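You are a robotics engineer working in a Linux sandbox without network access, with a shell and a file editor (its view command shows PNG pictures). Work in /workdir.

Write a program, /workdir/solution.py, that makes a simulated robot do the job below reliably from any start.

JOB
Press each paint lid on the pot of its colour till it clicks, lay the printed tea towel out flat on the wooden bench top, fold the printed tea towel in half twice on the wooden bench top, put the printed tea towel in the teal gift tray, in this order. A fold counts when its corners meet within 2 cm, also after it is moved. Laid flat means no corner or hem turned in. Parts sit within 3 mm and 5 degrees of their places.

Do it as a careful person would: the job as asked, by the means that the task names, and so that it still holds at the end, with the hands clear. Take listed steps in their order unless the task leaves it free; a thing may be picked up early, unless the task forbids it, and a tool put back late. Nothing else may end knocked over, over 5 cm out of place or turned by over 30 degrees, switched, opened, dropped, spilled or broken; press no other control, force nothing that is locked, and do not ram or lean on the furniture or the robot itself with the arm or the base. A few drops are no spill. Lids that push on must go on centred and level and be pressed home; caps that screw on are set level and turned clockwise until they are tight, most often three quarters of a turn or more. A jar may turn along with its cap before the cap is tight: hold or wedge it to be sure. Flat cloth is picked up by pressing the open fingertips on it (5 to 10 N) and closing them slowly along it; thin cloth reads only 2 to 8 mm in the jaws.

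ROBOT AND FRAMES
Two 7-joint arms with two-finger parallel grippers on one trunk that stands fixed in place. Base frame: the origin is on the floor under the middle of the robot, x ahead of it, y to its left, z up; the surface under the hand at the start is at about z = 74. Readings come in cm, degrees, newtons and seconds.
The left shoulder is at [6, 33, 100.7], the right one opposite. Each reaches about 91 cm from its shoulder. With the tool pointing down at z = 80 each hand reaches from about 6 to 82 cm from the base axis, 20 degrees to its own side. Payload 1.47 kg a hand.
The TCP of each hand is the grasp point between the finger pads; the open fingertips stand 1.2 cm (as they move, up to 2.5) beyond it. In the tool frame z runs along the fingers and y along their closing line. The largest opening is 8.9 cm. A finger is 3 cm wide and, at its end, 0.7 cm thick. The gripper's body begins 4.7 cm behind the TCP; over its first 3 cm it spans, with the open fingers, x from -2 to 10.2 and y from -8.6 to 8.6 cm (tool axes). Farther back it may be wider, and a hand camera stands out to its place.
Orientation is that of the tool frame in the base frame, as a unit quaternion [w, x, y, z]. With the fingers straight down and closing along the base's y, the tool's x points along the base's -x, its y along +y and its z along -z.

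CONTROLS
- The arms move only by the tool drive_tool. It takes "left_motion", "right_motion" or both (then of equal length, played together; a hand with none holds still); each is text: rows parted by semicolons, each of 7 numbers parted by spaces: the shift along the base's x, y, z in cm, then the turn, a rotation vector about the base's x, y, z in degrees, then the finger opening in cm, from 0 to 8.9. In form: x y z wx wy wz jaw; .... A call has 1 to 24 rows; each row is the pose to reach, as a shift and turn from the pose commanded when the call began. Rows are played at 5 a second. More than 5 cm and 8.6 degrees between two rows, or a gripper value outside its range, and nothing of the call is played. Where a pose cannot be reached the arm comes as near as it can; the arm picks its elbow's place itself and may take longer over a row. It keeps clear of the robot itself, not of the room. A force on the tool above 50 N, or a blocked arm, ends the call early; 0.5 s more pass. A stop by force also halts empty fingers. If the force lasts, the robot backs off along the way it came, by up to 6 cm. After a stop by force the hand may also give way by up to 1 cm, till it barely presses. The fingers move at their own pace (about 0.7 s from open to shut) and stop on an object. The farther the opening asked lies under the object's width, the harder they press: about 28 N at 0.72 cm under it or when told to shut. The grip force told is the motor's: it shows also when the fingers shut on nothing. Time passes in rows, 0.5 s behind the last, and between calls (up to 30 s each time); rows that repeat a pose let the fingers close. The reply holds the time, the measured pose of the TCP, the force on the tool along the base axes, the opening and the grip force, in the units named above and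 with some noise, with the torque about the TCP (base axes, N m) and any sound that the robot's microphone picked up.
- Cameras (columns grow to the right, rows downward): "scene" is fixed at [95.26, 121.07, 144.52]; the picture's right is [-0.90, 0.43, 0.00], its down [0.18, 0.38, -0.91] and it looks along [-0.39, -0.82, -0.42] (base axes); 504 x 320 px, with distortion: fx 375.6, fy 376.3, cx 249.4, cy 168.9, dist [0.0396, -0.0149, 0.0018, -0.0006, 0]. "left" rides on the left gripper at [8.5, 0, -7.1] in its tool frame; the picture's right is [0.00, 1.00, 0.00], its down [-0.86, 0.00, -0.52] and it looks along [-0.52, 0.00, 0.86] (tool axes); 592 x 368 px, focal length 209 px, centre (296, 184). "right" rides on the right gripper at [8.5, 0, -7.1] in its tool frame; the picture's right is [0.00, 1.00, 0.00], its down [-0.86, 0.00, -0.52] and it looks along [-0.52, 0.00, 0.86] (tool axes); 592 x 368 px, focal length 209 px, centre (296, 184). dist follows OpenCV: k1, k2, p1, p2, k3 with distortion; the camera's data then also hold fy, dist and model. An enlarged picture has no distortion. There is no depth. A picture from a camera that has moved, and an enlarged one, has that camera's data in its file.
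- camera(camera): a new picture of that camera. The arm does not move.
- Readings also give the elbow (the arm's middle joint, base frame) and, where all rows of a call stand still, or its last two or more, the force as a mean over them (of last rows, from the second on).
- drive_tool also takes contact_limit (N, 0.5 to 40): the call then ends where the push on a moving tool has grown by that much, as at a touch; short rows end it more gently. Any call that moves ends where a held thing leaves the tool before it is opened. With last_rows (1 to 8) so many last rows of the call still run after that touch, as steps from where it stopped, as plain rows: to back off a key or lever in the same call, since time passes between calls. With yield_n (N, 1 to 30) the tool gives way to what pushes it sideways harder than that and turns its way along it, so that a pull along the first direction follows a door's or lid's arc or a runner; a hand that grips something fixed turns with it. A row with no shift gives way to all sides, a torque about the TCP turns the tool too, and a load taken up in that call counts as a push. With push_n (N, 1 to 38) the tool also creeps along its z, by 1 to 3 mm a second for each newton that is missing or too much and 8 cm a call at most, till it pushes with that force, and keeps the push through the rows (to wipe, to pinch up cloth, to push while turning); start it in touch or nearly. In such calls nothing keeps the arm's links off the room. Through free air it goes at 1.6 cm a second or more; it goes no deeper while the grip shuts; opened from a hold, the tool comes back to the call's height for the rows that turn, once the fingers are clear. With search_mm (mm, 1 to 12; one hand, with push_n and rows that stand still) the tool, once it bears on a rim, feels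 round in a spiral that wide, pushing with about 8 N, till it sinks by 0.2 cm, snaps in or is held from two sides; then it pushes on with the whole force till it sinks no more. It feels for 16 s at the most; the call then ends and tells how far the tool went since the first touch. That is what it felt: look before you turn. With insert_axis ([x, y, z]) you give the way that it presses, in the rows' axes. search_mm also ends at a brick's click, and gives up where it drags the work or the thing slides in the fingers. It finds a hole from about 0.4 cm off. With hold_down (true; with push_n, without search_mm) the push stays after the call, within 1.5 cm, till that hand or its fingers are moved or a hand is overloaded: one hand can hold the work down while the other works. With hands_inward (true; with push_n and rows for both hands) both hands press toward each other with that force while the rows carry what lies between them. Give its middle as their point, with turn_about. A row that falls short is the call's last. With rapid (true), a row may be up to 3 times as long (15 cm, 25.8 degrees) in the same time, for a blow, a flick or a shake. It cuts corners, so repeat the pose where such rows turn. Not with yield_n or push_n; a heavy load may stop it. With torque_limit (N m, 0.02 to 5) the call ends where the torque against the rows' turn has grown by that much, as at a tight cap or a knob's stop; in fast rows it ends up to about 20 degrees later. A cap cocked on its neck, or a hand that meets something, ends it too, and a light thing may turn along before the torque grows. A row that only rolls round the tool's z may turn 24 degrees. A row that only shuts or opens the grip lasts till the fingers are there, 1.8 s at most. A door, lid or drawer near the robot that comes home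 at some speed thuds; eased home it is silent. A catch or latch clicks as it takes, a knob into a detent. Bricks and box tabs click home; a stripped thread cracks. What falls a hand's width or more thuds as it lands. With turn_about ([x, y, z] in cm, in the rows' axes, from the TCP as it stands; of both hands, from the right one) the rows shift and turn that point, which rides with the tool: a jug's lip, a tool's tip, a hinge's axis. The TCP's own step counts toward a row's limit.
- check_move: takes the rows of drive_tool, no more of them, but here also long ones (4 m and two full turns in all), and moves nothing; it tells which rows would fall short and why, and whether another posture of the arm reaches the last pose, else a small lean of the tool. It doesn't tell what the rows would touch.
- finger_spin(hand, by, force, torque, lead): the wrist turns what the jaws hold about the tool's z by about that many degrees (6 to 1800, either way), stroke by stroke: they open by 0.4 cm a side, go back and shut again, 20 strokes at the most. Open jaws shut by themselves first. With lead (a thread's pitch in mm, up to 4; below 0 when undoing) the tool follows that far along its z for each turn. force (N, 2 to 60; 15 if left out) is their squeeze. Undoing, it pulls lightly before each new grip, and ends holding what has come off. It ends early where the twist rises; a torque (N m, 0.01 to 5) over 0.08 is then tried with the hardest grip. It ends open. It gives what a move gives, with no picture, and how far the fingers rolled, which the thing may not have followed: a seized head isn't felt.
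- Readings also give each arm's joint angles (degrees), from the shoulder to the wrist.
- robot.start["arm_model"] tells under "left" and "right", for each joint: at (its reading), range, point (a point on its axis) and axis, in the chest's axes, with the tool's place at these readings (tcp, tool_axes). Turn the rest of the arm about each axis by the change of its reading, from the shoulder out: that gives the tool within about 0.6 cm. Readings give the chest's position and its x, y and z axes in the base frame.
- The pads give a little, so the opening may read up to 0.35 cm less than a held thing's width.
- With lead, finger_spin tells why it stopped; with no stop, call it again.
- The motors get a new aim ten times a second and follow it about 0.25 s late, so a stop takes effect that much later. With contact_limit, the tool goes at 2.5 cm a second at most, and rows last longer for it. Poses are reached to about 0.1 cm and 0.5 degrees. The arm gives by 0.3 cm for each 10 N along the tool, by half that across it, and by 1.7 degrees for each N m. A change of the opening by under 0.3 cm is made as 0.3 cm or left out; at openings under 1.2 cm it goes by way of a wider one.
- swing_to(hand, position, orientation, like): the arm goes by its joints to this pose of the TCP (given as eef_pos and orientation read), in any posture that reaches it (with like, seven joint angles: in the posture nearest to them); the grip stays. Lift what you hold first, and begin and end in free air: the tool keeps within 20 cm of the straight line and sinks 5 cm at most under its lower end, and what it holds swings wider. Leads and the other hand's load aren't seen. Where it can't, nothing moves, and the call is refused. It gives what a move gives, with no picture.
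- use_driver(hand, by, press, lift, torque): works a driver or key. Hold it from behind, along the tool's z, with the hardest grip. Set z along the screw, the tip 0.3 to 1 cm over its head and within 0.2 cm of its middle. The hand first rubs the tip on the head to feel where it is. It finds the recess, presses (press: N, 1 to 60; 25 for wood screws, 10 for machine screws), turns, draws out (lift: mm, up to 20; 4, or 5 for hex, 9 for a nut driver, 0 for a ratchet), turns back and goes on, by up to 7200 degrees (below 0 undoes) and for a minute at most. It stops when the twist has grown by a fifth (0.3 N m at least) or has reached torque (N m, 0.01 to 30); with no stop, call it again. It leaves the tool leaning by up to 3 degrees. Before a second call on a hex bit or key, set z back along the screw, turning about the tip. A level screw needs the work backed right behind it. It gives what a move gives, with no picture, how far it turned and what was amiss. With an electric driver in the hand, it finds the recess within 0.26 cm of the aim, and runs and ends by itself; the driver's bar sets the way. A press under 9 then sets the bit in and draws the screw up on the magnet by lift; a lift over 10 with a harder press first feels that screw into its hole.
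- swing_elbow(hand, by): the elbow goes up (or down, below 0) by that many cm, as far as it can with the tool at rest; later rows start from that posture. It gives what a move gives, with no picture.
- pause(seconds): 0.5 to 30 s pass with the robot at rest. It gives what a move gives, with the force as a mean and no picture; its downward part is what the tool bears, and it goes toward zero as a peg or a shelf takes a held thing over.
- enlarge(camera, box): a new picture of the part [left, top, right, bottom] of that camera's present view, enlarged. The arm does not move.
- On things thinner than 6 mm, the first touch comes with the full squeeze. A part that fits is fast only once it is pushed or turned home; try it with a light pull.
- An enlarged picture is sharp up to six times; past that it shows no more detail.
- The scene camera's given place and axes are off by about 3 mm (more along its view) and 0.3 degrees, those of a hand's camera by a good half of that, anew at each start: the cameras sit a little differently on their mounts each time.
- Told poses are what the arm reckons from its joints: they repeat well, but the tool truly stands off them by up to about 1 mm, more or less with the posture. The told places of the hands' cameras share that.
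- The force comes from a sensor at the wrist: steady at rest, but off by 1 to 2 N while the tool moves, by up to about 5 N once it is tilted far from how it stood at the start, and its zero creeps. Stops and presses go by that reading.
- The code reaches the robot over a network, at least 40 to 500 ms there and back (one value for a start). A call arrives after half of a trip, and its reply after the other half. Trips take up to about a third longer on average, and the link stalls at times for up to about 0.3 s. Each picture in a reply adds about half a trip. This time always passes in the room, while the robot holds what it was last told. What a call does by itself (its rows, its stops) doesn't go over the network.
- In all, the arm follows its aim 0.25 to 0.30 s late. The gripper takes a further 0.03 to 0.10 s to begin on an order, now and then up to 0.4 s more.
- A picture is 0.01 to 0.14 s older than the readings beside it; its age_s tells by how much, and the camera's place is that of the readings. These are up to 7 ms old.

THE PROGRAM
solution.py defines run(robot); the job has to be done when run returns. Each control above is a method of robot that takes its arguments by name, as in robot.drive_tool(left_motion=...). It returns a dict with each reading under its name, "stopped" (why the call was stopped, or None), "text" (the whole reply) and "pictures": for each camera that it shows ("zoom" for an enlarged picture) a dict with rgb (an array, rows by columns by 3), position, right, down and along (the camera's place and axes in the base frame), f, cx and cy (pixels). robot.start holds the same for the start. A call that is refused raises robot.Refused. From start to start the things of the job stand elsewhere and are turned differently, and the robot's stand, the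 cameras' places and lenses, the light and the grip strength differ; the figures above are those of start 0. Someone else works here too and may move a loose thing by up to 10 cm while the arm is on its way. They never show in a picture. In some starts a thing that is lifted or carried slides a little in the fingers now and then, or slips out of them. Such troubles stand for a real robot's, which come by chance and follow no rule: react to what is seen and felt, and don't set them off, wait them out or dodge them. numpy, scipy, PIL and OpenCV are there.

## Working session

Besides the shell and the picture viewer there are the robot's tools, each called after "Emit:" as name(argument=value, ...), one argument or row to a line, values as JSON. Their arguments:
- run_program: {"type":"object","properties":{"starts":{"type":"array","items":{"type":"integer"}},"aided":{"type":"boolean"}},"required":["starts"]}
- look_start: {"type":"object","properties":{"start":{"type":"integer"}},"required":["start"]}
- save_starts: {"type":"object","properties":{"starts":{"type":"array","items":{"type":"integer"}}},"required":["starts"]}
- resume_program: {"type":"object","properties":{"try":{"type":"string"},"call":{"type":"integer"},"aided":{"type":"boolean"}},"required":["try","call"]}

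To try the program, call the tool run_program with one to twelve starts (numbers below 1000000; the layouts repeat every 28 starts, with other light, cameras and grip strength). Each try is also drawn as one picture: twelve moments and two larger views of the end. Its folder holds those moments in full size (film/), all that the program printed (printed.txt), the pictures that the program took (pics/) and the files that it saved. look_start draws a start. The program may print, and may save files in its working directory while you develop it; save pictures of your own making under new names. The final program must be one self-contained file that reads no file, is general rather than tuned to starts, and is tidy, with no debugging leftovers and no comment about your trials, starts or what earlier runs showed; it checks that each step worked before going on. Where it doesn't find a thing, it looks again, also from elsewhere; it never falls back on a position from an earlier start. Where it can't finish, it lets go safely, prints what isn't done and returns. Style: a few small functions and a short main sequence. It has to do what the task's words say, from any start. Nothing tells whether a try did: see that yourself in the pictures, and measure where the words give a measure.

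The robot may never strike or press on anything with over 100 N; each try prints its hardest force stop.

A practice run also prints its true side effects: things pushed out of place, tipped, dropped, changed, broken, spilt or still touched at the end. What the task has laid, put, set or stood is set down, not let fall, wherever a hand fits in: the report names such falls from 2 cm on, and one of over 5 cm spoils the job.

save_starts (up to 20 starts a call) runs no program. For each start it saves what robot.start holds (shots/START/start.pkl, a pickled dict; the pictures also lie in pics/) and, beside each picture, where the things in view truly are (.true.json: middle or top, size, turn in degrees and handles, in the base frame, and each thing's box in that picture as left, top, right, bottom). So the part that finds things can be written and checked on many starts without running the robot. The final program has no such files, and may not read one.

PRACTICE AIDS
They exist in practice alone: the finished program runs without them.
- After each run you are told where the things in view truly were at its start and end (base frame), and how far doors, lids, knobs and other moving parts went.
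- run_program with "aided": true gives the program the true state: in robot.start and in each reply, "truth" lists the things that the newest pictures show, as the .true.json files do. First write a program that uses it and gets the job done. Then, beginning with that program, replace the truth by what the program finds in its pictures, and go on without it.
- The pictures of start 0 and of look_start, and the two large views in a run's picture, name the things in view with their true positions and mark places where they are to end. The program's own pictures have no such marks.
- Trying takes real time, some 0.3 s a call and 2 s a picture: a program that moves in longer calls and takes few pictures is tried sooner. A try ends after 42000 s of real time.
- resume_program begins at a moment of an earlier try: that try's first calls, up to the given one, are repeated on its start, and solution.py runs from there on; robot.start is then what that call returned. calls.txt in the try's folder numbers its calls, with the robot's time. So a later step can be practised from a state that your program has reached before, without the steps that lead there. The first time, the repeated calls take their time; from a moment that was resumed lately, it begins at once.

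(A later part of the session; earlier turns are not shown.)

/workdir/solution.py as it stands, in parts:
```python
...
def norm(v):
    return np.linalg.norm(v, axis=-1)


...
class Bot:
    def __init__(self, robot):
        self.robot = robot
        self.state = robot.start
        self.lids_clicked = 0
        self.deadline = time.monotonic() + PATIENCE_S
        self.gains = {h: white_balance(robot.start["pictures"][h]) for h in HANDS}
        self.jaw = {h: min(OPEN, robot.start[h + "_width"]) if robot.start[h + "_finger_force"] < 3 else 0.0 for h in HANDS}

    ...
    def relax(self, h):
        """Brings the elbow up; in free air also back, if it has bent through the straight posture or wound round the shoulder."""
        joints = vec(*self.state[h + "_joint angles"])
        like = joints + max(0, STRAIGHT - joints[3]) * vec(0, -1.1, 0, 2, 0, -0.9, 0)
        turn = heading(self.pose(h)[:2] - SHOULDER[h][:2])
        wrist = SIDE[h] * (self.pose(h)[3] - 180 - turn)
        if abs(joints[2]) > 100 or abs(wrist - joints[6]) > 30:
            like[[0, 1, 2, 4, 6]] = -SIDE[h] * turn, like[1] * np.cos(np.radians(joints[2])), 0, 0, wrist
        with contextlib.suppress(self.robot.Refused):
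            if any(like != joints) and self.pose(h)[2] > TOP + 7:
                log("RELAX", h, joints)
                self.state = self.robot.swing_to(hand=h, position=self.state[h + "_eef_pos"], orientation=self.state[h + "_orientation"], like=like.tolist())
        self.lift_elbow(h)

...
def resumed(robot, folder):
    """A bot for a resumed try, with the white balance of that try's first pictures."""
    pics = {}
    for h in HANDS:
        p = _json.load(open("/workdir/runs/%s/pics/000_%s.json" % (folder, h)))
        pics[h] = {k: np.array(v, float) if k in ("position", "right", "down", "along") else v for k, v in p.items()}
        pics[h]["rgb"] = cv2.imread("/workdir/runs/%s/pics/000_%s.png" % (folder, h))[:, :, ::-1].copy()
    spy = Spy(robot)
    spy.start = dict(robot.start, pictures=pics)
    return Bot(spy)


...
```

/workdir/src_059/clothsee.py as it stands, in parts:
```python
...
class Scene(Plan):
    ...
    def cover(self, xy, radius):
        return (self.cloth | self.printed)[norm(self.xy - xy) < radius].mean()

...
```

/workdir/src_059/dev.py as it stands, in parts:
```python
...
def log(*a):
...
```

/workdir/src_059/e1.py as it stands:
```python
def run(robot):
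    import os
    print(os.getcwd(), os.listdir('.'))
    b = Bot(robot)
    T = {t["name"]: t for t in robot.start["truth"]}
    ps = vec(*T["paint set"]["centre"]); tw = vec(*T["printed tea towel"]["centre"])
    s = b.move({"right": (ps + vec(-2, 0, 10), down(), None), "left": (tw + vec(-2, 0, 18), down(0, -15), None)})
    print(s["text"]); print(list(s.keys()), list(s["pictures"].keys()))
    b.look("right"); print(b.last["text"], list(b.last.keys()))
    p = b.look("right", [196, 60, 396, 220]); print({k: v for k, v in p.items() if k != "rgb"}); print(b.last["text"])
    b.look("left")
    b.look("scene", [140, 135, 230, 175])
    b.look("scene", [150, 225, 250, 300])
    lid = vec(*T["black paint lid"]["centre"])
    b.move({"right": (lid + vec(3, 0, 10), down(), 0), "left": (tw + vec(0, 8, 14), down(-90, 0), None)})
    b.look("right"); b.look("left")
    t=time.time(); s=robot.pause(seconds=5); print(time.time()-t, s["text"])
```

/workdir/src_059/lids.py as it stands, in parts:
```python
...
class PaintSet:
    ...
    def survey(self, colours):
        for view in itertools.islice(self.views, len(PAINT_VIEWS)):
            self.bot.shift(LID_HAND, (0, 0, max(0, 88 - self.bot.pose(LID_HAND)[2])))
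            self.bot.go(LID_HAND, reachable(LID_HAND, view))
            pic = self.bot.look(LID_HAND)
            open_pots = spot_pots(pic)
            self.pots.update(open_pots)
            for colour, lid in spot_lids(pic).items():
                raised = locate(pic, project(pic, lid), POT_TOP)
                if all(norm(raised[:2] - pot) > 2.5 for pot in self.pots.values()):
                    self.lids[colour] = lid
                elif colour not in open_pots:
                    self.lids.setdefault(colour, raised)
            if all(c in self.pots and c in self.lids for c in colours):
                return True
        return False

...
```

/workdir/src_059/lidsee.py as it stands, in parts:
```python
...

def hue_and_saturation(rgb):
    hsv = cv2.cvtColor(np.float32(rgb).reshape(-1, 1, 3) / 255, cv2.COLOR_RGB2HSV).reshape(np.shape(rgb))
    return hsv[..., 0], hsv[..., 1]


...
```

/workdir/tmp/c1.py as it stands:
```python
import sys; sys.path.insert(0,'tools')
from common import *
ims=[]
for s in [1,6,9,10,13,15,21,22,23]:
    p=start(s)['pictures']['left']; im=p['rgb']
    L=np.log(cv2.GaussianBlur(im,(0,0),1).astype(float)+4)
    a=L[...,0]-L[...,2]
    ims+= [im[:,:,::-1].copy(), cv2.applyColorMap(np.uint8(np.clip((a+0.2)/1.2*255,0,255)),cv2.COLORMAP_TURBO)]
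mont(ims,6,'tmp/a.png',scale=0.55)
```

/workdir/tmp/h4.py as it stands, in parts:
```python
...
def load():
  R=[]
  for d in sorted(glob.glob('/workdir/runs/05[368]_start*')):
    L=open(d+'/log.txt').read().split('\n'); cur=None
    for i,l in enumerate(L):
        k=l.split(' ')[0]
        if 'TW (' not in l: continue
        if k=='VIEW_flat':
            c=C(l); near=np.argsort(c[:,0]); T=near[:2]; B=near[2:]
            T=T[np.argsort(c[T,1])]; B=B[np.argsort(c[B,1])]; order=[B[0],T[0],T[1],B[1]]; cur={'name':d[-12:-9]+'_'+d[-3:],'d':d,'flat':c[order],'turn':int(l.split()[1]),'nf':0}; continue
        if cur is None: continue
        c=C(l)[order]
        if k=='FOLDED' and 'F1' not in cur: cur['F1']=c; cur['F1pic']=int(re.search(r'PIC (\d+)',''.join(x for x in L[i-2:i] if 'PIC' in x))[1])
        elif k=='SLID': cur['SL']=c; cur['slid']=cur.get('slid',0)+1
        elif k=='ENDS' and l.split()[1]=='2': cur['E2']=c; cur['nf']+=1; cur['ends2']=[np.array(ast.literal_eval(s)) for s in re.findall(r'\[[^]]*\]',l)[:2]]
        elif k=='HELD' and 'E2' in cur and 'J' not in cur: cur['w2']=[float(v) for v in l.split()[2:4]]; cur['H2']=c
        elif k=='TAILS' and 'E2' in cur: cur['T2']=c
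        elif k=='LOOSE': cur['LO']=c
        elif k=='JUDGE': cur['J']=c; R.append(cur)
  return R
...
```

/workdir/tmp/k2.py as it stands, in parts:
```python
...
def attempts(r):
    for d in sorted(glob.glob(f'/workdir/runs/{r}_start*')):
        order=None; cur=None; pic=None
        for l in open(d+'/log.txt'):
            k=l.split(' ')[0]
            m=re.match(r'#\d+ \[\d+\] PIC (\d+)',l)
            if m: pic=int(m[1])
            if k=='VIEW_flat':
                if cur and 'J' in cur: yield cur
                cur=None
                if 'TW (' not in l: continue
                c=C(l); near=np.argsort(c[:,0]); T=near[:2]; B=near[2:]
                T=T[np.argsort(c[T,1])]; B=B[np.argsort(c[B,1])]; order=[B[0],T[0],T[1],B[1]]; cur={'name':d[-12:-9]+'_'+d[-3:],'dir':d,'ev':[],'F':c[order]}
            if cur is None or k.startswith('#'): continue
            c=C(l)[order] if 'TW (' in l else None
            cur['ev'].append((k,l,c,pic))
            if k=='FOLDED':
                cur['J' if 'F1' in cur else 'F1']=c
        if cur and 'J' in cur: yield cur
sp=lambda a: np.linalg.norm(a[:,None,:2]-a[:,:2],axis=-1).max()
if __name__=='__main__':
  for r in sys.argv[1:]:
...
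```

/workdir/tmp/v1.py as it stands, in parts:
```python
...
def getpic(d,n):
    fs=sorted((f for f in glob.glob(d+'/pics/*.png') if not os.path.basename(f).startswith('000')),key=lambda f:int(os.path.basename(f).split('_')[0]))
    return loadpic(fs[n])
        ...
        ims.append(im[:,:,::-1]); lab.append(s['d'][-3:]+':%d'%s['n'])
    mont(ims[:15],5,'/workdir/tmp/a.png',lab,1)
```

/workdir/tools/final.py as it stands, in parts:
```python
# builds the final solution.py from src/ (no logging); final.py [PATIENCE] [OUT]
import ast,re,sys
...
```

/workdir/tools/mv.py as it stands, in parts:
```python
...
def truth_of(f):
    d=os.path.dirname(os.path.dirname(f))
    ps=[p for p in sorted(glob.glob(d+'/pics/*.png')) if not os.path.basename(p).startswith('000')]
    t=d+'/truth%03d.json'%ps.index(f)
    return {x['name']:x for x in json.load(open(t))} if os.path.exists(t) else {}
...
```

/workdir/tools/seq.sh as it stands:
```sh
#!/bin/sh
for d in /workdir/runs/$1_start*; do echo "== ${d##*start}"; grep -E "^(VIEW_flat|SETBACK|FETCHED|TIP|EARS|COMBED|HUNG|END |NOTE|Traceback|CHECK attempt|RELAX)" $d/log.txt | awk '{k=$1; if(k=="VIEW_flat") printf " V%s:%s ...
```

```bash
cd /workdir && sed -n 1,25p tmp/v1.py; cat > tmp/k4.py <<'EOF'
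import sys; sys.path.insert(0,'tmp'); sys.path.insert(0,'tools')
from k2 import *
import cv2,json
g={}; exec(open('solution.py').read(),g)
def getpic(d,k):
    fs=sorted(f for f in glob.glob(d+'/pics/*.png') if not f.split('/')[-1].startswith('000'))
    f=fs[k]; p=json.load(open(f[:-4]+'.json'))
    pic={k:np.array(v,float) if k in('position','right','down','along') else v for k,v in p.items()}
    pic['rgb']=cv2.imread(f)[:,:,::-1].copy(); cam=f.split('_')[-1][:-4]
    if cam in('left','right'):
        p0=json.load(open(d+'/pics/000_%s.json'%cam)); p0={k:np.array(v,float) if k in('position','right','down','along') else v for k,v in p0.items()}
        p0['rgb']=cv2.imread(d+'/pics/000_%s.png'%cam)[:,:,::-1].copy()
        pic['rgb']=np.uint8(np.minimum(pic['rgb']*g['white_balance'](p0),255))
    return pic
def cases(r):
    for a in attempts(r):
        n=0
        for k,l,c,pic in a['ev']:
            if k=='FOLDED': n+=1
            if n==1 and k=='ENDS': e=np.array(eval('['+l[l.index('['):l.index('TW')].replace('] [','],[')+']')); p0=pic
            if n==1 and k=='HELD' and pic>p0: yield a,e,c,pic,l.split()[1]
if __name__=='__main__':
    T=[]
    for a,e,c,pic,said in cases('061'):
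        p=getpic(a['dir'],pic); far=e[np.argmax(e[:,0])]
        s=g['Scene'](p,74.2,(far-12,far+12),0.1); im=np.uint8(s.rgb).copy()
        m=(s.cloth|s.printed); im[m^g['ndi'].binary_erosion(m)]=(0,255,0)
        cv2.circle(im,(120,100),40,(255,0,0),1)
        im=np.ascontiguousarray(im[::-1,::-1]); lost=np.linalg.norm(c[3]-c[2])>5
        cv2.putText(im,'%s %s %s'%(a['name'][4:],said[0],'LOST' if lost else ''),(2,14),0,0.5,(255,255,0),1); T.append(im[:240,:240])
    T+=[T[0]*0]*(-len(T)%7)
    cv2.imwrite('tmp/a.png',np.vstack([np.hstack(T[i:i+7]) for i in range(0,len(T),7)])[:,:,::-1])
EOF
python tmp/k4.py
```

```text
# montage of the close corner pictures (plan view), with the true corners
import sys,re,glob,ast; sys.path.insert(0,'tools'); sys.path.insert(0,'tmp')
from common import *
from g10 import C
G=src('base','geom','clothsee')
def getpic(d,n):
    fs=sorted((f for f in glob.glob(d+'/pics/*.png') if not os.path.basename(f).startswith('000')),key=lambda f:int(os.path.basename(f).split('_')[0]))
    return loadpic(fs[n])
def samples(r,first=True):
    for d in sorted(glob.glob(f'/workdir/runs/{r}_start*')):
        L=open(d+'/log.txt').read().split('\n'); order=None; where=None
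        for i,l in enumerate(L):
            if l.startswith('VIEW_flat'):
                c=C(l); near=np.argsort(c[:,0]); T=near[:2]; B=near[2:]
                T=T[np.argsort(c[T,1])]; B=B[np.argsort(c[B,1])]; order=[B[0],T[0],T[1],B[1]]; flat=int(re.search(r"PIC (\d+)",L[i-1])[1]) if "PIC" in L[i-1] else None
            if l.startswith('JUDGE '): where='B'
            if l.startswith('INTRAY'): where='T'
            if l.startswith('OUTLINE') and where:
                n=int(re.search(r"PIC (\d+)",L[i-1])[1]); v=[np.array(ast.literal_eval(s)) for s in re.findall(r'\[[^]]*\]',l)[:3]]
                yield dict(d=d,n=n,where=where,corner=v[0],ways=np.array(v[1:]),c=C(l)[order],flat=flat,order=order)
                if first: where=None
if __name__=='__main__':
    ims=[];lab=[]
    for s in samples(sys.argv[1]):
        if s['where']!=sys.argv[2]: continue
```

View /workdir/tmp/a.png

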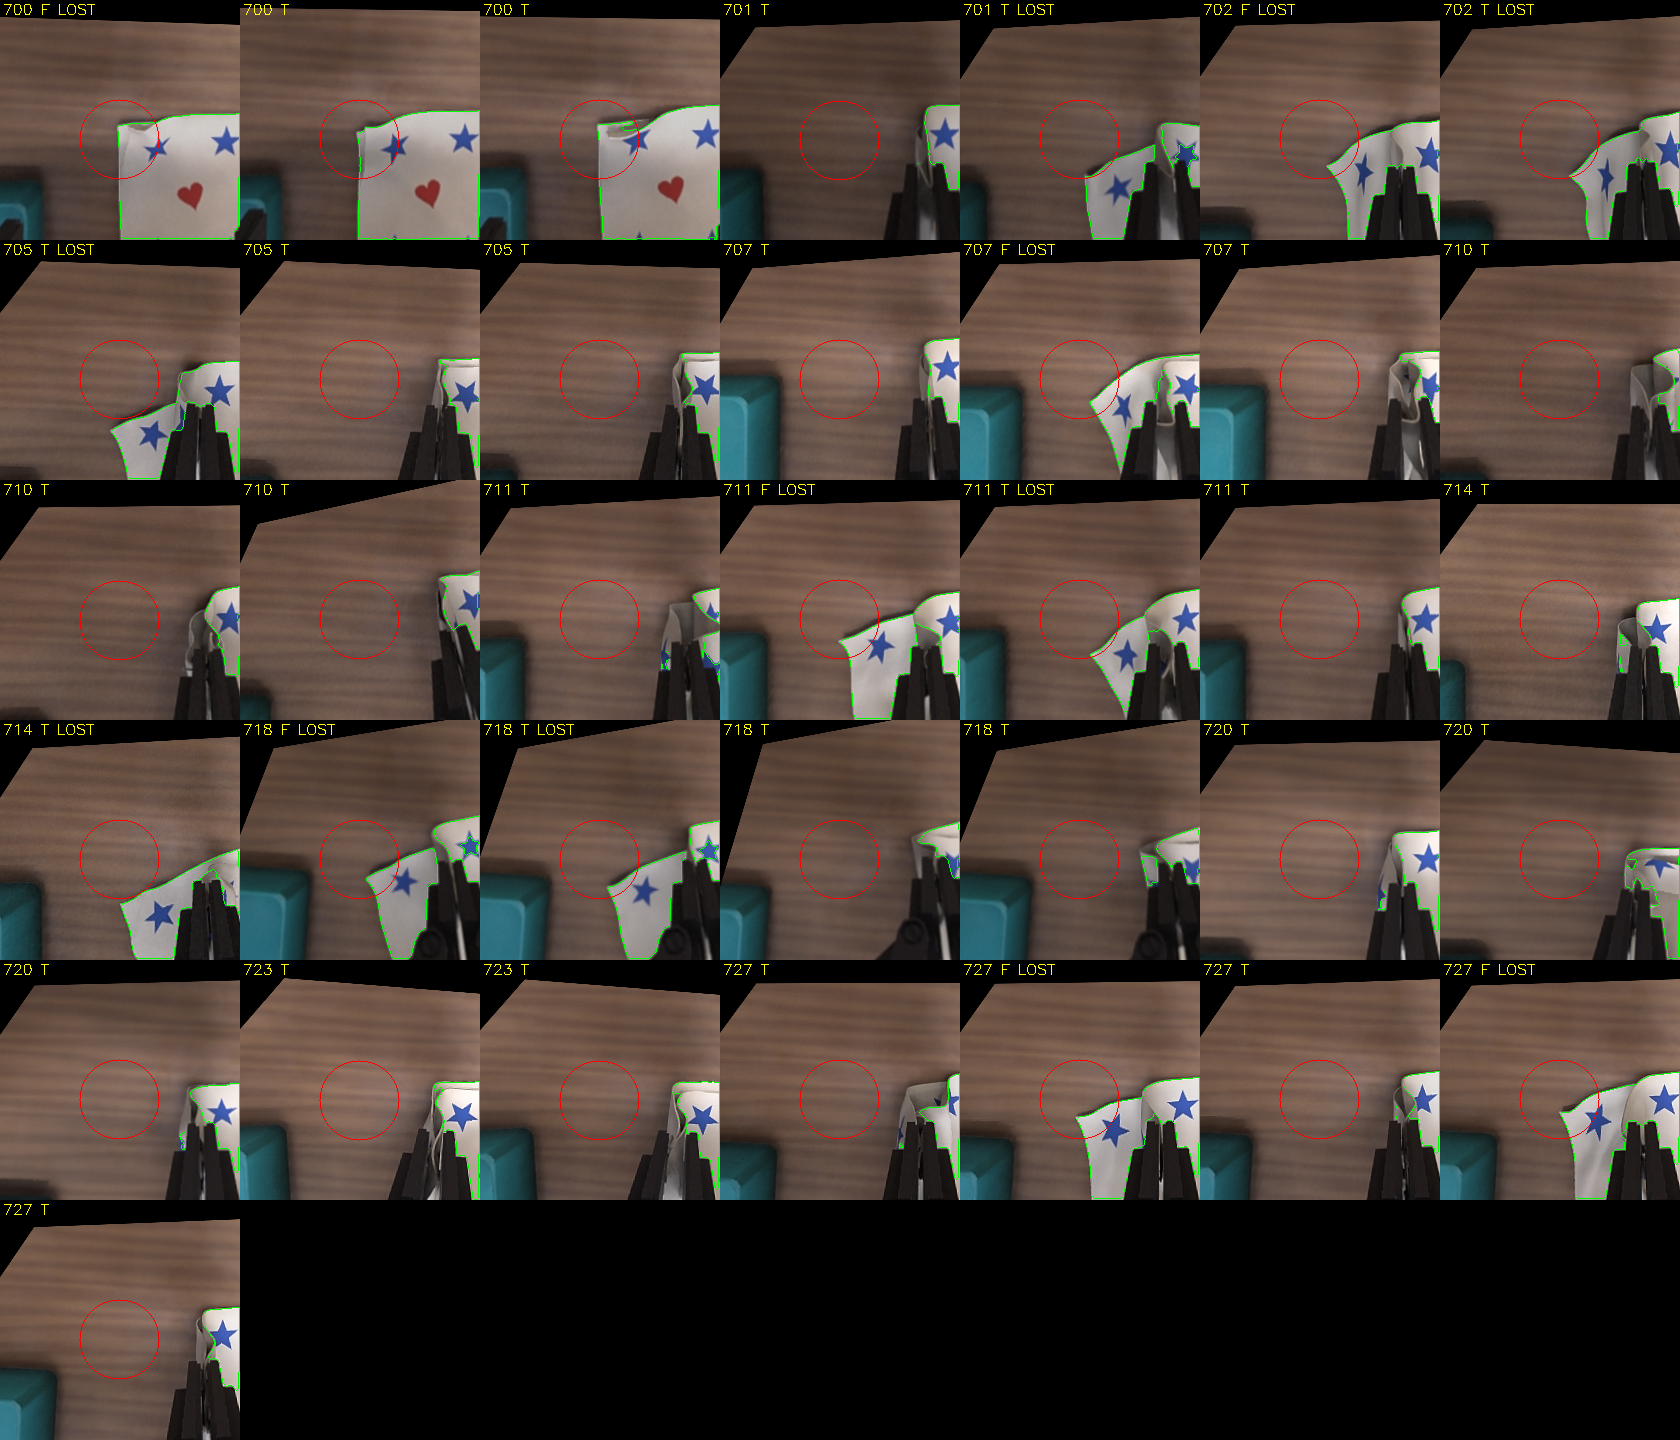

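```bash
cd /workdir && cat > tmp/k5.py <<'EOF'
import sys; sys.path.insert(0,'tmp')
from k4 import *
rows=[]
for r in ('061','058','056','053'):
  for a,e,c,pic,said in cases(r):
    if a['name']=='061_700': continue
    try: p=getpic(a['dir'],pic)
    except Exception: continue
    far=e[np.argmax(e[:,0])]
    s=g['Scene'](p,74.2,(far-12,far+12),0.1); lost=np.linalg.norm(c[3]-c[2])>5
    rows.append((lost,a['name'],said,[s.cover(far+o,rad) for o,rad in(((-2,0),4),((-5,0),4),((-6,0),4),((-6,-1),3.5),((-7,-1),3))],(c[3]-c[2]).round(1)))
for x in sorted(rows,key=lambda x:(x[0],x[3][2])):
    if x[0] or max(x[3])>0.005: print(x[0],x[1],x[2],np.round(x[3],2),x[4])
print(len(rows))
EOF
python tmp/k5.py
```

```text
False 056_669 True [0.76 0.78 0.78 0.95 0.99] [0.3 0.1 0. ]
False 056_669 True [0.91 0.9  0.89 1.   1.  ] [ 0.4 -0.1 -0.5]
False 056_669 True [1. 1. 1. 1. 1.] [-1.1  0.  -0.2]
True 061_711 True [0.03 0.13 0.15 0.25 0.24] [-5.6  7.1 -8. ]
True 061_702 True [0.04 0.14 0.15 0.26 0.25] [-4.4  7.  -5.6]
True 061_707 False [0.1  0.17 0.17 0.28 0.22] [-4.2  7.  -7.4]
True 056_663 False [0.14 0.18 0.17 0.29 0.19] [-1.9  7.4 -6.9]
True 061_702 False [0.09 0.18 0.19 0.31 0.28] [-2.9  7.3 -5.7]
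True 061_718 True [0.06 0.19 0.22 0.35 0.37] [-4.7  7.5 -7.9]
True 061_718 False [0.11 0.22 0.23 0.37 0.33] [-4.7  7.4 -6.6]
True 061_714 True [0.   0.18 0.24 0.35 0.45] [-6.4  8.5 -7.3]
True 053_631 False [0.18 0.26 0.25 0.39 0.31] [-1.4  9.  -5.1]
True 058_682 False [0.17 0.26 0.25 0.4  0.33] [-0.8  8.1 -7.2]
True 061_701 True [0.02 0.21 0.27 0.4  0.49] [-5.4  7.3 -6.1]
True 061_705 True [0.   0.2  0.28 0.39 0.53] [-5.4  8.5 -5.1]
True 061_711 False [0.12 0.28 0.32 0.48 0.51] [-3.4  8.2 -6.7]
True 058_686 False [0.12 0.29 0.32 0.48 0.52] [-3.2  8.1 -6.1]
True 061_727 False [0.19 0.31 0.32 0.48 0.46] [-2.3  8.2 -7. ]
True 058_697 False [0.17 0.34 0.37 0.54 0.56] [-3.2  8.1 -5.8]
True 061_727 False [0.17 0.34 0.38 0.55 0.57] [-2.9  8.4 -7.1]
True 053_619 False [0.25 0.44 0.48 0.67 0.68] [-1.2  8.3 -6.8]
97
```

```bash
cd /workdir && diff src_057/cloth.py src/cloth.py | head -90; diff src_057/base.py src/base.py; diff src_057/clothsee.py src/clothsee.py; cat > tmp/k6.py <<'EOF'
import sys; sys.path.insert(0,'tmp')
from k2 import *
rows=[]
for r in ('061','058','056','053'):
  for a in attempts(r):
    n=0
    for k,l,c,pic in a['ev']:
        if k=='FOLDED': n+=1
        if n==1 and k=='ENDS': e=np.array(eval('['+l[l.index('['):l.index('TW')].replace('] [','],[')+']')); c0=c; deeper=l.split()[2]
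        if n==1 and k=='LOAD': ld=l[5:].strip()
        if n==1 and k=='HELD':
            rows.append((np.linalg.norm(c[3]-c[2])>5,a['name'],deeper,e[0].round(1),(c0[3,:2]-e[0]).round(1),(c0[2,:2]-e[0]).round(1),c0[2:,2],l.split()[2],ld[:ld.index(']')+1]))
for x in sorted(rows,key=lambda x:(x[0],x[4][1])): print(*x)
EOF
python tmp/k6.py | sed -e 's/\[ */[/g' -e 's/  */ /g' | awk 'NR%2==0 || /^True/'
```

```text
133,134c133,135
<     def overview(self):
<         visit(self.bot, self.post | over("right", (self.edge + 27, self.lane - 6.5), 38, 90), jaw=OPEN)
---
>     def survey(self, station, height=0.2):
>         """The right hand's view of the towel from there, while the left one makes sure of the tray."""
>         visit(self.bot, self.post | station, jaw=OPEN)
138c139,142
<         return self.see("right")
---
>         return self.see("right", height=height)
> 
>     def overview(self):
>         return self.survey(over("right", (self.edge + 27, self.lane - 6.5), 38, 90))
142,144c146
<         visit(self.bot, self.post | over("right", xy + 3 * X, 22), jaw=OPEN)
<         self.find_tray(self.bot.look("left"))
<         scene = self.see("right", height=0.5)
---
>         scene = self.survey(over("right", xy + 3 * X, 22), 0.5)
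230,233c232
< def take_at(bot, bench, hand, spot, across, outward):
<     yaw = heading(spot - SHOULDER[hand][:2]) + 180
<     if stretch(hand, pose(spot, TOP + 3)) < 63.8:
<         yaw = nearest_turn(heading(across) + 90, 180, 180)
---
> def take_top_layer(bot, bench, hand, spot, yaw, outward):
247c246,249
<     take_at(bot, bench, hand, spot, spot - away_from, spot - scene.points().mean(0))
---
>     yaw = heading(spot - SHOULDER[hand][:2]) + 180
>     if stretch(hand, pose(spot, TOP + 3)) < 63.8:
>         yaw = nearest_turn(heading(spot - away_from) + 90, 180, 180)
>     take_top_layer(bot, bench, hand, spot, yaw, spot - scene.points().mean(0))
268c270
<     take_anywhere(bot, bench, scene, "left", scene.points().mean(0) + (10, 10))
---
>     take_anywhere(bot, bench, scene, "left", scene.points().mean(0) + (-10 if bench.holds(scene) else 10))
556,560c558,561
< def hang_over_tray(bot, bench, scene):
<     """Lifts the folded towel by its last fold. Returns the hold and the place in the tray for the towel's middle."""
<     hold, across = take_edge(bot, bench, scene, LAST_FOLD), bench.tray_way
<     start, angle = hold.ends.mean(0), heading(way_of(hold.ends))
<     along = (scene.points() - scene.ends(scene.axis(X)).mean(0)) @ toward(angle)
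---
> def put_in_tray(bot, bench, scene):
>     """Lays the folded towel down with some slack: that evens out what its layers slid in the fingers."""
>     hold, across, far = take_edge(bot, bench, scene, LAST_FOLD), bench.tray_way, right_of(bench.tray_way)
>     along = (scene.points() - scene.ends(scene.axis(X)).mean(0)) @ way_of(hold.ends)
561a563
>     start, angle = hold.ends.mean(0), heading(way_of(hold.ends))
563c565
<     carry(bot, *(hold.poses(start + (middle + 6.5 * right_of(across) - start) * gone, toward(angle + (heading(across) - angle) * turned), -1, height)
---
>     carry(bot, *(hold.poses(start + (middle + 6.9 * far - start) * gone, toward(angle + (heading(across) - angle) * turned), -1, height)
566,572c568
<     return hold, middle
< 
< 
< def put_in_tray(bot, bench, scene):
<     hold, middle = hang_over_tray(bot, bench, scene)
<     across, far = bench.tray_way, right_of(bench.tray_way)
<     descent = (6.7, 18), (2.4, 13.7), (-8.6, 1.1), (-9.6, 1.1)
---
>     descent = (6.9, 16.6), (2.4, 13.7), (-7.6, 1.1)
573a570
>     log("LANDED", middle, far, TW())
575c572
<     carry(bot, *(hold.poses(middle - 9.6 * far, across, -1, height) for height in (5, 10)))
---
>     carry(bot, *(hold.poses(middle - 7.6 * far, across, -1, height) for height in (5, 10)))
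578a576,594
> def unfold(bot, bench, scene):
>     """Turns the top corner aside and combs the towel out by the next two, which are the ends of a short edge."""
>     hem = scene.axis(X)
>     inward, yaws = -right_of(hem), {h: FACING[h] + heading(hem) for h in HANDS}
>     spot = scene.corner(-inward, hem) - 6 * hem + 3.5 * inward
>     log("UNFOLD", spot, TW())
>     take_top_layer(bot, bench, "right", spot, yaws["right"], hem)
>     carry(bot, *(over("right", spot + part * (10.5 * inward - 9 * hem), height, yaws["right"]) for part, height in ((0.5, 6), (1, 4))), step=3)
>     log("PEEL 4", bot.width("right"), TW())
>     drop_end(bot, "right")
>     carry(bot, over("right", spot - 22 * inward, 14, yaws["right"]))
>     take_top_layer(bot, bench, "left", spot, yaws["left"], hem)
>     carry(bot, *(over("left", spot + gone * inward, height, yaw) for gone, height, yaw in ((3, 7, 260), (13, 11, 220), (22, 8, 180))), step=3)
>     log("PEEL 3", bot.width("left"), TW())
>     take_top_layer(bot, bench, "right", spot, yaws["right"], hem)
>     log("PEEL 2", bot.width("right"), TW())
>     comb_out(bot, bench, dict.fromkeys(HANDS, 90), SHORT - 8)
> 
146a147,149
>     def told(self, *words):
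>         return any(word in self.state["text"] for word in words)
> 
167,168c170,171
<             elif "would meet" in self.state["text"] and delays < 3:
<                 for h in ahead if "robot's body" in self.state["text"] else ():
---
>             elif self.told("would meet", "at its end") and delays < 3:
>                 for h in ahead if self.told("robot's body", "at its end") else ():
False 053_622 0 [59.9 16. ] [-0.9 -1.4] [-1.7 -1.6] [2.2 0.9] 0.44 [7.2, 2.61, 0.26, -0.52]
False 053_622 0 [60.8 16. ] [-0.9 -1.1] [-0.8 -0.9] [1.9 1.1] 0.2 [9.6, 7.48, 0.26, -0.48]
False 056_669 0 [62.7 14.4] [-0.3 -0.7] [-0.8 -0.9] [1.1 1.3] 0.24 [8.4, 5.75, 0.26, -0.36]
False 053_616 0 [56.6 8.4] [-1. -0.6] [-0.5 -0.7] [2.2 0.7] 0.99 [10.2, 6.32, 0.26, -0.4]
False 056_669 0 [63.1 14. ] [-0.3 -0.5] [-1. -0.5] [0.5 0.1] 0.66 [8.7, 6.11, 0.26, -0.52]
False 053_625 0 [57.5 -1.7] [-0.3 -0.4] [-1.9 -1.5] [1.1 1.3] 0.68 [6.5, 0.81, 0.26, -0.33]
False 058_681 0 [57.1 -2.4] [-0.6 -0.3] [-0.1 -1.4] [1.2 1.3] 0.24 [9.0, 5.38, 0.26, -0.53]
False 056_645 0 [62. 4.5] [-0.5 -0.3] [-0.8 -0.9] [0.5 0.1] 0.35 [8.0, -2.24, 0.26, -0.32]
False 056_651 0 [55.7 -8.5] [-0.4 -0.3] [-0.5 -0.6] [1.9 0.1] 0.42 [7.7, 5.25, 0.26, -0.54]
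False 053_619 0 [55.7 5. ] [0.2 -0.3] [-0.8 -0.5] [1.8 1.2] 0.44 [8.8, 1.32, 0.26, -0.52]
False 061_710 0 [54.9 15. ] [-0.3 -0.2] [0.3 -1.2] [2.6 0.3] 0.32 [8.3, 6.51, 0.26, -0.42]
False 056_650 0 [62.9 13.8] [-1.4 -0.2] [-0.4 -0.7] [1.2 0.8] 0.26 [9.5, 5.68, 0.26, -0.47]
False 056_659 0 [56.7 17.6] [0. -0.2] [-0.4 -0.6] [1.9 1.5] 1.08 [10.1, 5.54, 0.26, -0.52]
False 053_625 0 [56.7 -2.6] [-0.2 -0.2] [-0.7 -0.7] [1. 0.6] 0.21 [8.5, 5.44, 0.26, -0.49]
False 061_723 0 [62.7 15.4] [-0.3 -0.1] [-1.5 -0.4] [1.8 0.6] 1.09 [8.4, 1.18, 0.26, -0.46]
False 056_646 0 [56.5 -5.4] [-0.7 -0.1] [-0.8 -0.8] [1.6 1.4] 0.25 [6.7, 3.53, 0.26, -0.33]
False 056_669 0 [62.6 13.2] [-0.9 -0.1] [-0.5 -0.8] [0.4 0.8] 0.21 [8.8, 0.78, 0.26, -0.5]
False 053_616 0 [57.9 9.5] [-0.3 -0.1] [-0.9 -1.3] [1.4 0.1] 0.35 [9.3, 0.29, 0.26, -0.45]
False 061_705 0 [57.4 15.2] [-0.3 0. ] [-1.1 -0.6] [2.1 0.5] 0.32 [8.3, 2.01, 0.26, -0.42]
False 061_711 0 [56.8 -6.5] [-0.3 0. ] [-1.5 -2. ] [1.9 0.1] 0.43 [8.0, 3.08, 0.26, -0.57]
False 058_682 0 [58.1 14.6] [-0.4 0. ] [0. -1.7] [0.3 0.5] 0.24 [9.6, 3.58, 0.26, -0.4]
False 056_662 0 [58.6 -8.7] [-0.4 -0. ] [-0.3 -0.7] [1.1 1. ] 0.89 [7.8, 6.41, 0.26, -0.54]
False 056_663 0 [60. -1.] [-0.4 -0. ] [-2.1 -0.8] [2.1 1. ] 0.26 [7.4, -2.87, 0.26, -0.54]
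False 053_627 0 [57.1 -6.6] [0. -0.] [0. -1.5] [2. 1.3] 0.33 [8.5, 1.07, 0.26, -0.46]
False 053_632 0 [57.8 -0.7] [-0.5 0. ] [-1. -1.2] [0.6 0.1] 0.24 [6.8, 2.8, 0.26, -0.33]
False 061_720 0 [57. 8.3] [-0.3 0.1] [0.2 -1.1] [1. 0.7] 0.18 [9.7, 3.89, 0.26, -0.52]
False 061_727 0 [61.8 5.1] [-0.6 0.1] [-0.5 -1.1] [1.5 1.1] 0.24 [7.8, 3.57, 0.26, -0.54]
False 058_672 0 [57.4 6.6] [-0.6 0.1] [-1.5 -0.2] [0.9 1.3] 0.72 [7.7, 3.53, 0.26, -0.33]
False 056_659 0 [59.4 19.9] [-0.1 0.1] [-0.8 -0.3] [0.3 0.1] 0.69 [9.9, 4.78, 0.26, -0.52]
False 053_618 0 [56.6 -5.6] [-0.1 0.1] [-0.3 -1.4] [1.2 1. ] 0.32 [5.8, -3.74, 0.26, -0.33]
False 053_639 0 [61.1 14.2] [-0.7 0.1] [-1.4 -0.5] [2.3 1.2] 0.36 [9.3, 1.77, 0.26, -0.53]
False 061_701 0 [60.9 5.6] [-0.6 0.2] [0.1 -0.8] [1.1 0.6] 0.8 [9.1, 5.54, 0.26, -0.6]
False 058_677 0 [57.6 14.6] [-0.1 0.2] [-0.9 -0.8] [1.4 1. ] 0.45 [8.8, -0.17, 0.26, -0.33]
False 056_659 0 [57.7 17.4] [-0.8 0.2] [-2.3 -1.2] [2.1 0.1] 0.33 [10.6, 1.84, 0.26, -0.45]
False 053_634 0 [60.7 -7.4] [-0.3 0.2] [-1.3 -0. ] [2.5 0.1] 0.33 [5.9, 3.38, 0.26, -0.33]
False 061_711 0 [56.6 -6.6] [-0.3 0.3] [0.3 -0.9] [1. 0.8] 0.23 [8.4, 6.98, 0.26, -0.59]
False 058_674 0 [58.4 -6.3] [-1.6 0.3] [-0.1 -1.1] [0.4 0.6] 0.25 [5.8, 5.42, 0.26, -0.33]
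False 058_692 0 [58.7 6.5] [-0.7 0.3] [-0.3 -1.1] [0.6 0.6] 0.24 [8.4, 5.8, 0.26, -0.53]
False 053_619 0.4 [56.7 5.3] [-1.3 0.3] [-0.9 -1.2] [2.1 0.1] 0.36 [9.5, 4.26, 0.26, -0.52]
False 061_707 0 [54.6 -10. ] [-0.4 0.4] [0. -0.3] [1.1 0.8] 0.4 [6.8, 3.02, 0.26, -0.33]
True 061_702 0 [57.1 -5.3] [0.1 -0.5] [-0.9 -2.3] [0.3 1.4] 0.21 [7.0, 3.09, 0.26, -0.58]
True 053_619 0 [56.6 5.4] [-0.3 -0.4] [-2.1 -1.5] [2.1 0.1] 0.16 [7.8, 4.15, 0.26, -0.43]
True 061_702 0.4 [56.5 -5.1] [-0.5 -0.2] [-0.6 -2.3] [0.4 0.4] 0.21 [7.6, 5.22, 0.26, -0.6]
True 061_718 0.4 [60.3 -8. ] [-3.2 -0.2] [-0.7 -1. ] [0.6 0.1] 0.21 [7.2, 6.8, 0.26, -0.53]
True 056_663 0 [60.6 -2. ] [-0.5 -0.2] [-1.6 -0.6] [2.2 0.3] 0.29 [6.0, -5.58, 0.26, -0.32]
True 053_631 0 [57.4 18.3] [-0.4 -0.2] [-1.1 -0.8] [2.3 0.5] 0.15 [9.3, 0.03, 0.26, -0.35]
True 061_701 0 [62.3 3.9] [-1.5 -0.1] [0.2 -0.7] [1.3 0.1] 0.95 [9.0, 7.03, 0.26, -0.55]
True 061_714 0 [61.2 5.6] [-0.8 -0.1] [-0. -0.8] [1.1 0.1] 0.18 [8.1, 4.67, 0.26, -0.46]
True 061_718 0 [59.7 -7.8] [-1.1 -0.1] [0.2 -1.2] [1. 0.4] 0.21 [8.2, 3.77, 0.26, -0.56]
True 058_697 0 [61.5 15.2] [-1. -0.1] [0.1 -0.8] [1. 1.2] 0.15 [8.4, 5.63, 0.26, -0.49]
True 061_727 0 [60.7 5.1] [-0.3 -0. ] [-1. -1.1] [2.2 1. ] 0.24 [5.9, 0.93, 0.26, -0.33]
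True 058_682 0 [56.9 17.8] [-0.4 -0. ] [-1.8 -0.7] [2. 0.1] 0.2 [9.6, -0.98, 0.26, -0.39]
True 061_700 0 [57.4 8.1] [-0.4 0.1] [-0.4 -0.8] [1.1 0.9] 0.16 [6.6, 4.66, 0.26, -0.33]
True 061_711 0 [56. -6.3] [-0.3 0.1] [0.4 -1.1] [0.5 0.4] 0.2 [6.8, 2.74, 0.26, -0.33]
True 061_707 0 [55.7 -9.8] [-0.2 0.2] [-0.4 -0.7] [0.8 0.1] 1.08 [9.1, 5.85, 0.26, -0.54]
True 061_727 0 [61.2 4.8] [-0.5 0.2] [-0.5 -0.5] [1.6 0.5] 0.21 [8.4, 4.79, 0.26, -0.51]
True 058_686 0 [61.5 6.2] [-0.4 0.2] [-0.2 -0.8] [0.9 0.9] 0.2 [6.9, 4.63, 0.26, -0.33]
True 061_705 0 [58.8 15.5] [-2.6 0.3] [-0.7 -1.2] [0.1 0.5] 0.19 [9.6, 9.85, 0.26, -0.52]
True 061_711 0.4 [55.7 -6.6] [-1.5 0.5] [-0.1 -1. ] [1.3 0.6] 0.79 [7.0, 2.35, 0.26, -0.58]
```

```bash
cd /workdir && grep -h "^RIMFIT" runs/05[3-8]_start*/log.txt runs/061_start*/log.txt | awk '{print $2,$NF}' | sort | uniq -c; cat > tmp/k7.py <<'EOF'
import sys; sys.path.insert(0,'tmp')
from k4 import *
import collections
H=collections.defaultdict(list); T=[]
for d in sorted(glob.glob('runs/05[368]_start*')+glob.glob('runs/061_start*')):
    fs=sorted(f for f in glob.glob(d+'/pics/*.png') if not f.split('/')[-1].startswith('000'))
    for l in open(d+'/log.txt'):
        m=re.match(r'#\d+ \[\d+\] PIC (\d+)',l)
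        if m: k=int(m[1])
        if l.startswith('LIDS'): break
        if l.startswith('RIMFIT'):
            a=l.split(); rim=np.array(eval(l[l.index('['):l.index(']')+1]))
            if float(a[-2])<0.45 or k>=len(fs) or 'zoom' not in fs[k]: continue
            p=getpic(d,k); p0=json.load(open(d+'/pics/000_right.json')); p0={k:np.array(v,float) if k in('position','right','down','along') else v for k,v in p0.items()}
            p0['rgb']=cv2.imread(d+'/pics/000_right.png')[:,:,::-1].copy(); p['rgb']=np.uint8(np.minimum(p['rgb']*g['white_balance'](p0),255))
            plan=g['Plan'](p,rim[2],rim[:2]-1.2,rim[:2]+1.2,0.1)
            rgb=plan.rgb[np.linalg.norm(plan.xy-plan.xy[12,12],axis=-1)<1.1]
            h,s=g['hue_and_saturation'](rgb[rgb.min(1)<=np.percentile(rgb.min(1),35)].mean(0))
            H[a[1]].append((round(float((h+90)%360-90)),round(float(s),2),a[-1][0]))
            if a[1] in('orange','red') and d[5:8]=='061' and len(T)<40:
                im=np.uint8(g['Plan'](p,rim[2],rim[:2]-3,rim[:2]+3,0.04).rgb)[:150,:150].copy(); cv2.putText(im,d[-3:]+a[1][0]+a[-1][0]+' %d'%H[a[1]][-1][0],(2,14),0,0.5,(255,255,0),1); T.append(im)
for c,v in H.items(): print(c,' '.join('%d/%.2f%s'%x for x in sorted(v)))
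T+=[T[0]*0]*(-len(T)%10)
cv2.imwrite('tmp/a.png',np.vstack([np.hstack(T[i:i+10]) for i in range(0,len(T),10)])[:,:,::-1])
EOF
python tmp/k7.py
```

```text
     90 black black
     10 blue black
     69 blue blue
     12 green black
     72 green green
     32 orange black
     75 orange orange
     55 orange red
      5 red black
     20 red orange
     86 red red
     12 yellow black
     73 yellow yellow
red -29/0.24b -28/0.24b -26/0.25b -24/0.25b -24/0.27r -23/0.28r -22/0.30r -20/0.33r -20/0.36r -19/0.31r -18/0.31r -18/0.32r -18/0.33r -17/0.33r -16/0.38r -15/0.35r -15/0.36r -14/0.37r -14/0.37r -11/0.39r -11/0.44r -10/0.43r -7/0.49r -7/0.49r -7/0.50r -6/0.49r -6/0.50r -6/0.52r -4/0.54r -4/0.55r -4/0.56r -3/0.57r -3/0.57r -3/0.58r -3/0.59r -2/0.59r -2/0.61r -2/0.61r -2/0.62r -1/0.63r 0/0.65r 0/0.66r 0/0.66r 0/0.67r 1/0.67r 1/0.68r 1/0.68r 1/0.68r 1/0.68r 1/0.69r 1/0.69r 1/0.69r 1/0.69r 1/0.70r 1/0.71r
yellow 30/0.20b 31/0.24b 32/0.21b 32/0.24b 33/0.25b 35/0.28y 35/0.29y 35/0.31y 35/0.32y 36/0.16b 36/0.31y 37/0.31y 37/0.32y 38/0.33y 38/0.35y 38/0.35y 40/0.45y 40/0.45y 41/0.26b 41/0.40y 41/0.49y 41/0.49y 41/0.50y 41/0.50y 41/0.53y 42/0.46y 42/0.49y 42/0.53y 42/0.57y 42/0.57y 43/0.32y 43/0.65y 43/0.65y 44/0.36y 44/0.66y 44/0.66y 45/0.17b 45/0.68y 45/0.76y 45/0.77y 45/0.78y 45/0.78y 46/0.30y 46/0.77y 46/0.78y 46/0.78y 46/0.78y 46/0.79y 46/0.79y 46/0.79y 46/0.80y 47/0.78y
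green 132/0.50g 132/0.52g 132/0.52g 133/0.47g 133/0.50g 133/0.51g 133/0.51g 133/0.52g 134/0.45g 134/0.48g 134/0.53g 135/0.44g 137/0.39g 140/0.36g 141/0.35g 143/0.35g 144/0.40g 146/0.29g 148/0.28g 149/0.25g 149/0.29g 150/0.26g 151/0.26g 152/0.23g 152/0.25g 153/0.22g 153/0.24g 154/0.24g 154/0.25g 157/0.20g 158/0.24g 160/0.22g 161/0.17g 161/0.21g 161/0.22g 162/0.20g 163/0.20g 165/0.18g 166/0.18g 169/0.15b 169/0.19g 171/0.16g 172/0.16g 175/0.15b 175/0.16g 176/0.15b 177/0.15b 182/0.12b 183/0.17b 184/0.13b 184/0.17b
orange -32/0.07b -26/0.09b -19/0.19b -14/0.20b -10/0.20b -10/0.22b -10/0.23b -9/0.23b -8/0.22b -7/0.24b -7/0.24b -6/0.24b -5/0.24b -4/0.25b -4/0.25b -3/0.27b -1/0.26b -1/0.27r -1/0.28r 1/0.25b 1/0.29r 1/0.29r 2/0.29r 2/0.29r 2/0.29r 2/0.29r 2/0.31r 2/0.31r 3/0.24b 3/0.30r 3/0.30r 3/0.30r 3/0.31r 4/0.32r 4/0.32r 4/0.33r 4/0.33r 5/0.32r 5/0.33r 5/0.33r 5/0.33r 5/0.34r 5/0.34r 5/0.35r 6/0.34r 6/0.34r 6/0.34r 6/0.34r 6/0.34r 6/0.35r 6/0.35r 7/0.36r 7/0.36r 7/0.36r 7/0.37r 8/0.35r 8/0.37r 8/0.37r 8/0.38r 8/0.38r 9/0.39r 9/0.40r 9/0.40r 9/0.40r 9/0.40r 9/0.40r 10/0.41o 10/0.43r 11/0.44o 11/0.44o 12/0.45o 13/0.45o 13/0.47o 13/0.49o 14/0.49o 15/0.52o 15/0.52o 16/0.54o 17/0.54o 17/0.58o 17/0.59o 18/0.60o 18/0.61o 18/0.61o 19/0.62o 19/0.63o 19/0.65o 21/0.69o 21/0.70o 22/0.74o 22/0.74o 23/0.76o 23/0.76o 23/0.77o 23/0.77o 23/0.77o 23/0.79o 23/0.80o 24/0.78o
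blue 0/0.00b 223/0.68b 223/0.68b 223/0.68b 223/0.69b 223/0.69b 224/0.61b 224/0.61b 224/0.62b 224/0.63b 224/0.63b 224/0.64b 224/0.65b 224/0.67b 224/0.67b 224/0.68b 224/0.70b 225/0.58b 225/0.60b 225/0.61b 225/0.61b 225/0.62b 226/0.50b 226/0.55b 226/0.59b 227/0.49b 227/0.50b 227/0.50b 227/0.52b 227/0.52b 228/0.47b 228/0.51b 229/0.40b 229/0.42b 230/0.35b 230/0.38b 230/0.42b 231/0.23b 231/0.31b 231/0.36b 231/0.37b 232/0.21b 232/0.25b 232/0.26b 232/0.31b 233/0.31b 234/0.24b 234/0.28b 235/0.25b
black -80/0.09b 0/0.00b 0/0.00b 0/0.00b 235/0.19b 240/0.14b 240/0.16b 241/0.14b 241/0.14b 241/0.15b 242/0.14b 242/0.14b 242/0.14b 242/0.15b 242/0.15b 242/0.15b 242/0.15b 242/0.16b 242/0.16b 243/0.13b 243/0.15b 243/0.15b 243/0.15b 243/0.15b 243/0.15b 243/0.16b 244/0.14b 244/0.14b 244/0.14b 244/0.15b 244/0.15b 244/0.15b 244/0.16b 245/0.14b 245/0.15b 246/0.13b 246/0.13b 246/0.14b 246/0.14b 246/0.14b 247/0.13b 247/0.15b 247/0.16b 248/0.13b 248/0.15b 250/0.15b 252/0.13b 253/0.15b 254/0.13b 257/0.13b 257/0.14b 258/0.14b 258/0.14b 259/0.14b
```

```bash
cd /workdir && sed -e "s|rgb=plan.rgb\[np|plan.rgb=plan.rgb*np.float32([1,1.01,0.87]); a[-1]=g['colour_at'](plan,(12,12)); rgb=plan.rgb[np|" -e "s|^for c,v in H.items.*|for c,v in H.items(): print(c,collections.Counter(x[2] for x in v),np.percentile([x[0] for x in v],[0,5,50,95,100]),np.percentile([x[1] for x in v],[0,5,50,95,100]))|" tmp/k7.py > tmp/k8.py; python tmp/k8.py; ls tools; sed -n 1,40p tools/c1.py
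```

```text
red Counter({'r': 51, 'b': 4}) [-2.   0.7  3.   5.   5. ] [0.24 0.26 0.53 0.73 0.75]
yellow Counter({'y': 52}) [41. 42. 45. 48. 53.] [0.27 0.31 0.55 0.81 0.83]
green Counter({'g': 47, 'b': 4}) [117.  119.5 124.  128.5 134. ] [0.13 0.16 0.25 0.52 0.54]
orange Counter({'o': 95, 'b': 4}) [14. 16. 18. 25. 40.] [0.16 0.29 0.43 0.8  0.83]
blue Counter({'b': 49}) [  0.  216.2 220.  224.6 226. ] [0.   0.11 0.44 0.64 0.65]
black Counter({'b': 54}) [-77.  -24.4 190.  259.7 269. ] [0.   0.   0.01 0.04 0.1 ]
c1.py
common.py
cs.py
err.py
f1.py
f2.py
f3.py
fake.py
final.py
fs.py
g1.py
g3.py
ik.py
im.py
lg.sh
lidsum.py
mk.sh
mont.py
mv.py
ov2.py
peer.py
pk.py
pl.py
pv.py
seq.py
seq.sh
stage.py
summ.py
tl.py
zm.py
zz.py
# c1.py RUN.. : fold-1 corners, normalised (hem up, selvedge right), sorted by error
import sys; sys.path.insert(0,'/workdir/tools')
from mv import *
def nums(l): return [float(x) for x in re.findall(r'-?\d+\.?\d*',l.split('TW')[0])]
def samples(runs):
  for run in runs:
    for d in sorted(glob.glob(f'/workdir/runs/{run}_start*')):
        ps=[p for p in sorted(glob.glob(d+'/pics/*.png')) if not os.path.basename(p).startswith('000')]
        for l in open(d+'/log.txt'):
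            m=re.search(r'PIC (\d+)',l)
            if m: k=int(m.group(1))
            if l.startswith('CORNERS 0'):
                ends=np.array(nums(l)[1:5]).reshape(2,2)
                for i in (0,1):
                    f=ps[k-1+i]; c=np.array(truth_of(f)['printed tea towel']['own_corners']); c=c[np.argsort(np.linalg.norm(c[:,:2]-ends[i],axis=1))[:2]]
                    yield np.linalg.norm((c[0]-c[1])[:2]),d[-3:]+'LR'[i],f,ends,i,c
if __name__=='__main__':
    ims=[];lab=[]
    for e,name,f,ends,i,c in sorted(samples(sys.argv[1:]),key=lambda s:-s[0]):
        P=G['Plan'](loadpic(f),74.5,ends[i]-(11,9.5 if i==0 else 3),ends[i]+(3,3 if i==0 else 9.5),0.075); im=np.uint8(P.rgb[:,:,::-1]).copy()
        for p in c: cv2.circle(im,tuple(int(v) for v in ((p[:2]-P.low)/P.cell)[::-1]),3,(255,0,255),1)
        im=im[::-1] if i==0 else im[::-1,::-1]
        ims.append(im[:186,:166].copy()); lab.append('%s %.1f'%(name,e))
    mont(ims,10,'/workdir/tmp/a.png',lab,1.0)
```

```bash
cd /workdir && cat > tmp/k9.py <<'EOF'
import sys; sys.path.insert(0,'tmp')
from k4 import *
import collections
from multiprocessing import Pool
orig=g['colour_at']
def variant(G,lim,limg):
    def colour_at(plan,i):
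        rgb=plan.rgb[g['norm'](plan.xy-plan.xy[i])<1.1]
        hue,sat=g['hue_and_saturation'](rgb[rgb.min(1)<=np.percentile(rgb.min(1),35)].mean(0)/G)
        name=min(g['HUES'],key=lambda n:abs(g['nearest_turn'](hue-g['HUES'][n],0)))
        return name if sat>(limg if name=='green' else lim) else 'black'
    return colour_at
V={'old':orig,'a':variant(np.array([1,0.99,1.15]),0.27,0.16),'b':variant(np.array([1,0.99,1.15]),0.24,0.12),'c':variant(np.array([1,0.99,1.1]),0.24,0.14),'d':variant(np.array([1,0.99,1.15]),0.33,0.14)}
def one(d):
    cnt=collections.Counter(); L=[]
    for l in open(d+'/log.txt'):
        if l.startswith('LIDS'): break
        L.append(l)
    pots={}
    for l in L:
        if l.startswith('RIMFIT') and float(l.split()[-2])>0.5: pots.setdefault(l.split()[1],[]).append(eval(l[l.index('['):l.index(']')+1])[:2])
    fs=sorted(f for f in glob.glob(d+'/pics/*.png') if not f.split('/')[-1].startswith('000'))
    n=0
    for l in L:
        m=re.match(r'#\d+ \[\d+\] PIC (\d+) (\w+) (.*)',l)
        if not m or m[2]!='right' or m[3].startswith('[176'): continue
        k=int(m[1]); n+=1
        if n>6 or 'right' not in fs[k]: continue
        p=getpic(d,k); tr={t['name']:t for t in json.load(open(d+'/truth%03d.json'%k))}
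        for v,f in V.items():
            g['colour_at']=f
            for c,xy in g['spot_pots'](p).items():
                near=[c2 for c2,ps in pots.items() if min(np.linalg.norm(np.array(ps)-xy,axis=1))<1.5]
                if near: cnt[v,'pot','ok' if c in near else near[0]+'>'+c]+=1
            for c,xy in g['spot_lids'](p).items():
                near=[nm.split()[0] for nm,t in tr.items() if 'paint lid' in nm and np.linalg.norm(np.array(t['centre'][:2])-xy[:2])<2.5 and t['centre'][2]<77]
                if near: cnt[v,'lid','ok' if c in near else near[0]+'>'+c]+=1
    return cnt
tot=collections.Counter()
for c in Pool(6).map(one,sorted(glob.glob('runs/05[368]_start*')+glob.glob('runs/061_start*'))): tot+=c
for v in V:
    for kind in('pot','lid'): print(v,kind,{k[2]:n for k,n in tot.items() if k[:2]==(v,kind)})
EOF
time python tmp/k9.py
```

```text
old pot {'ok': 492}
old lid {'ok': 518}
a pot {'ok': 492}
a lid {'ok': 518}
b pot {'ok': 492}
b lid {'ok': 518}
c pot {'ok': 492}
c lid {'ok': 518}
d pot {'ok': 492}
d lid {'ok': 516, 'blue>black': 1}
real	1m47.539s
user	3m9.980s
sys	0m19.699s
```

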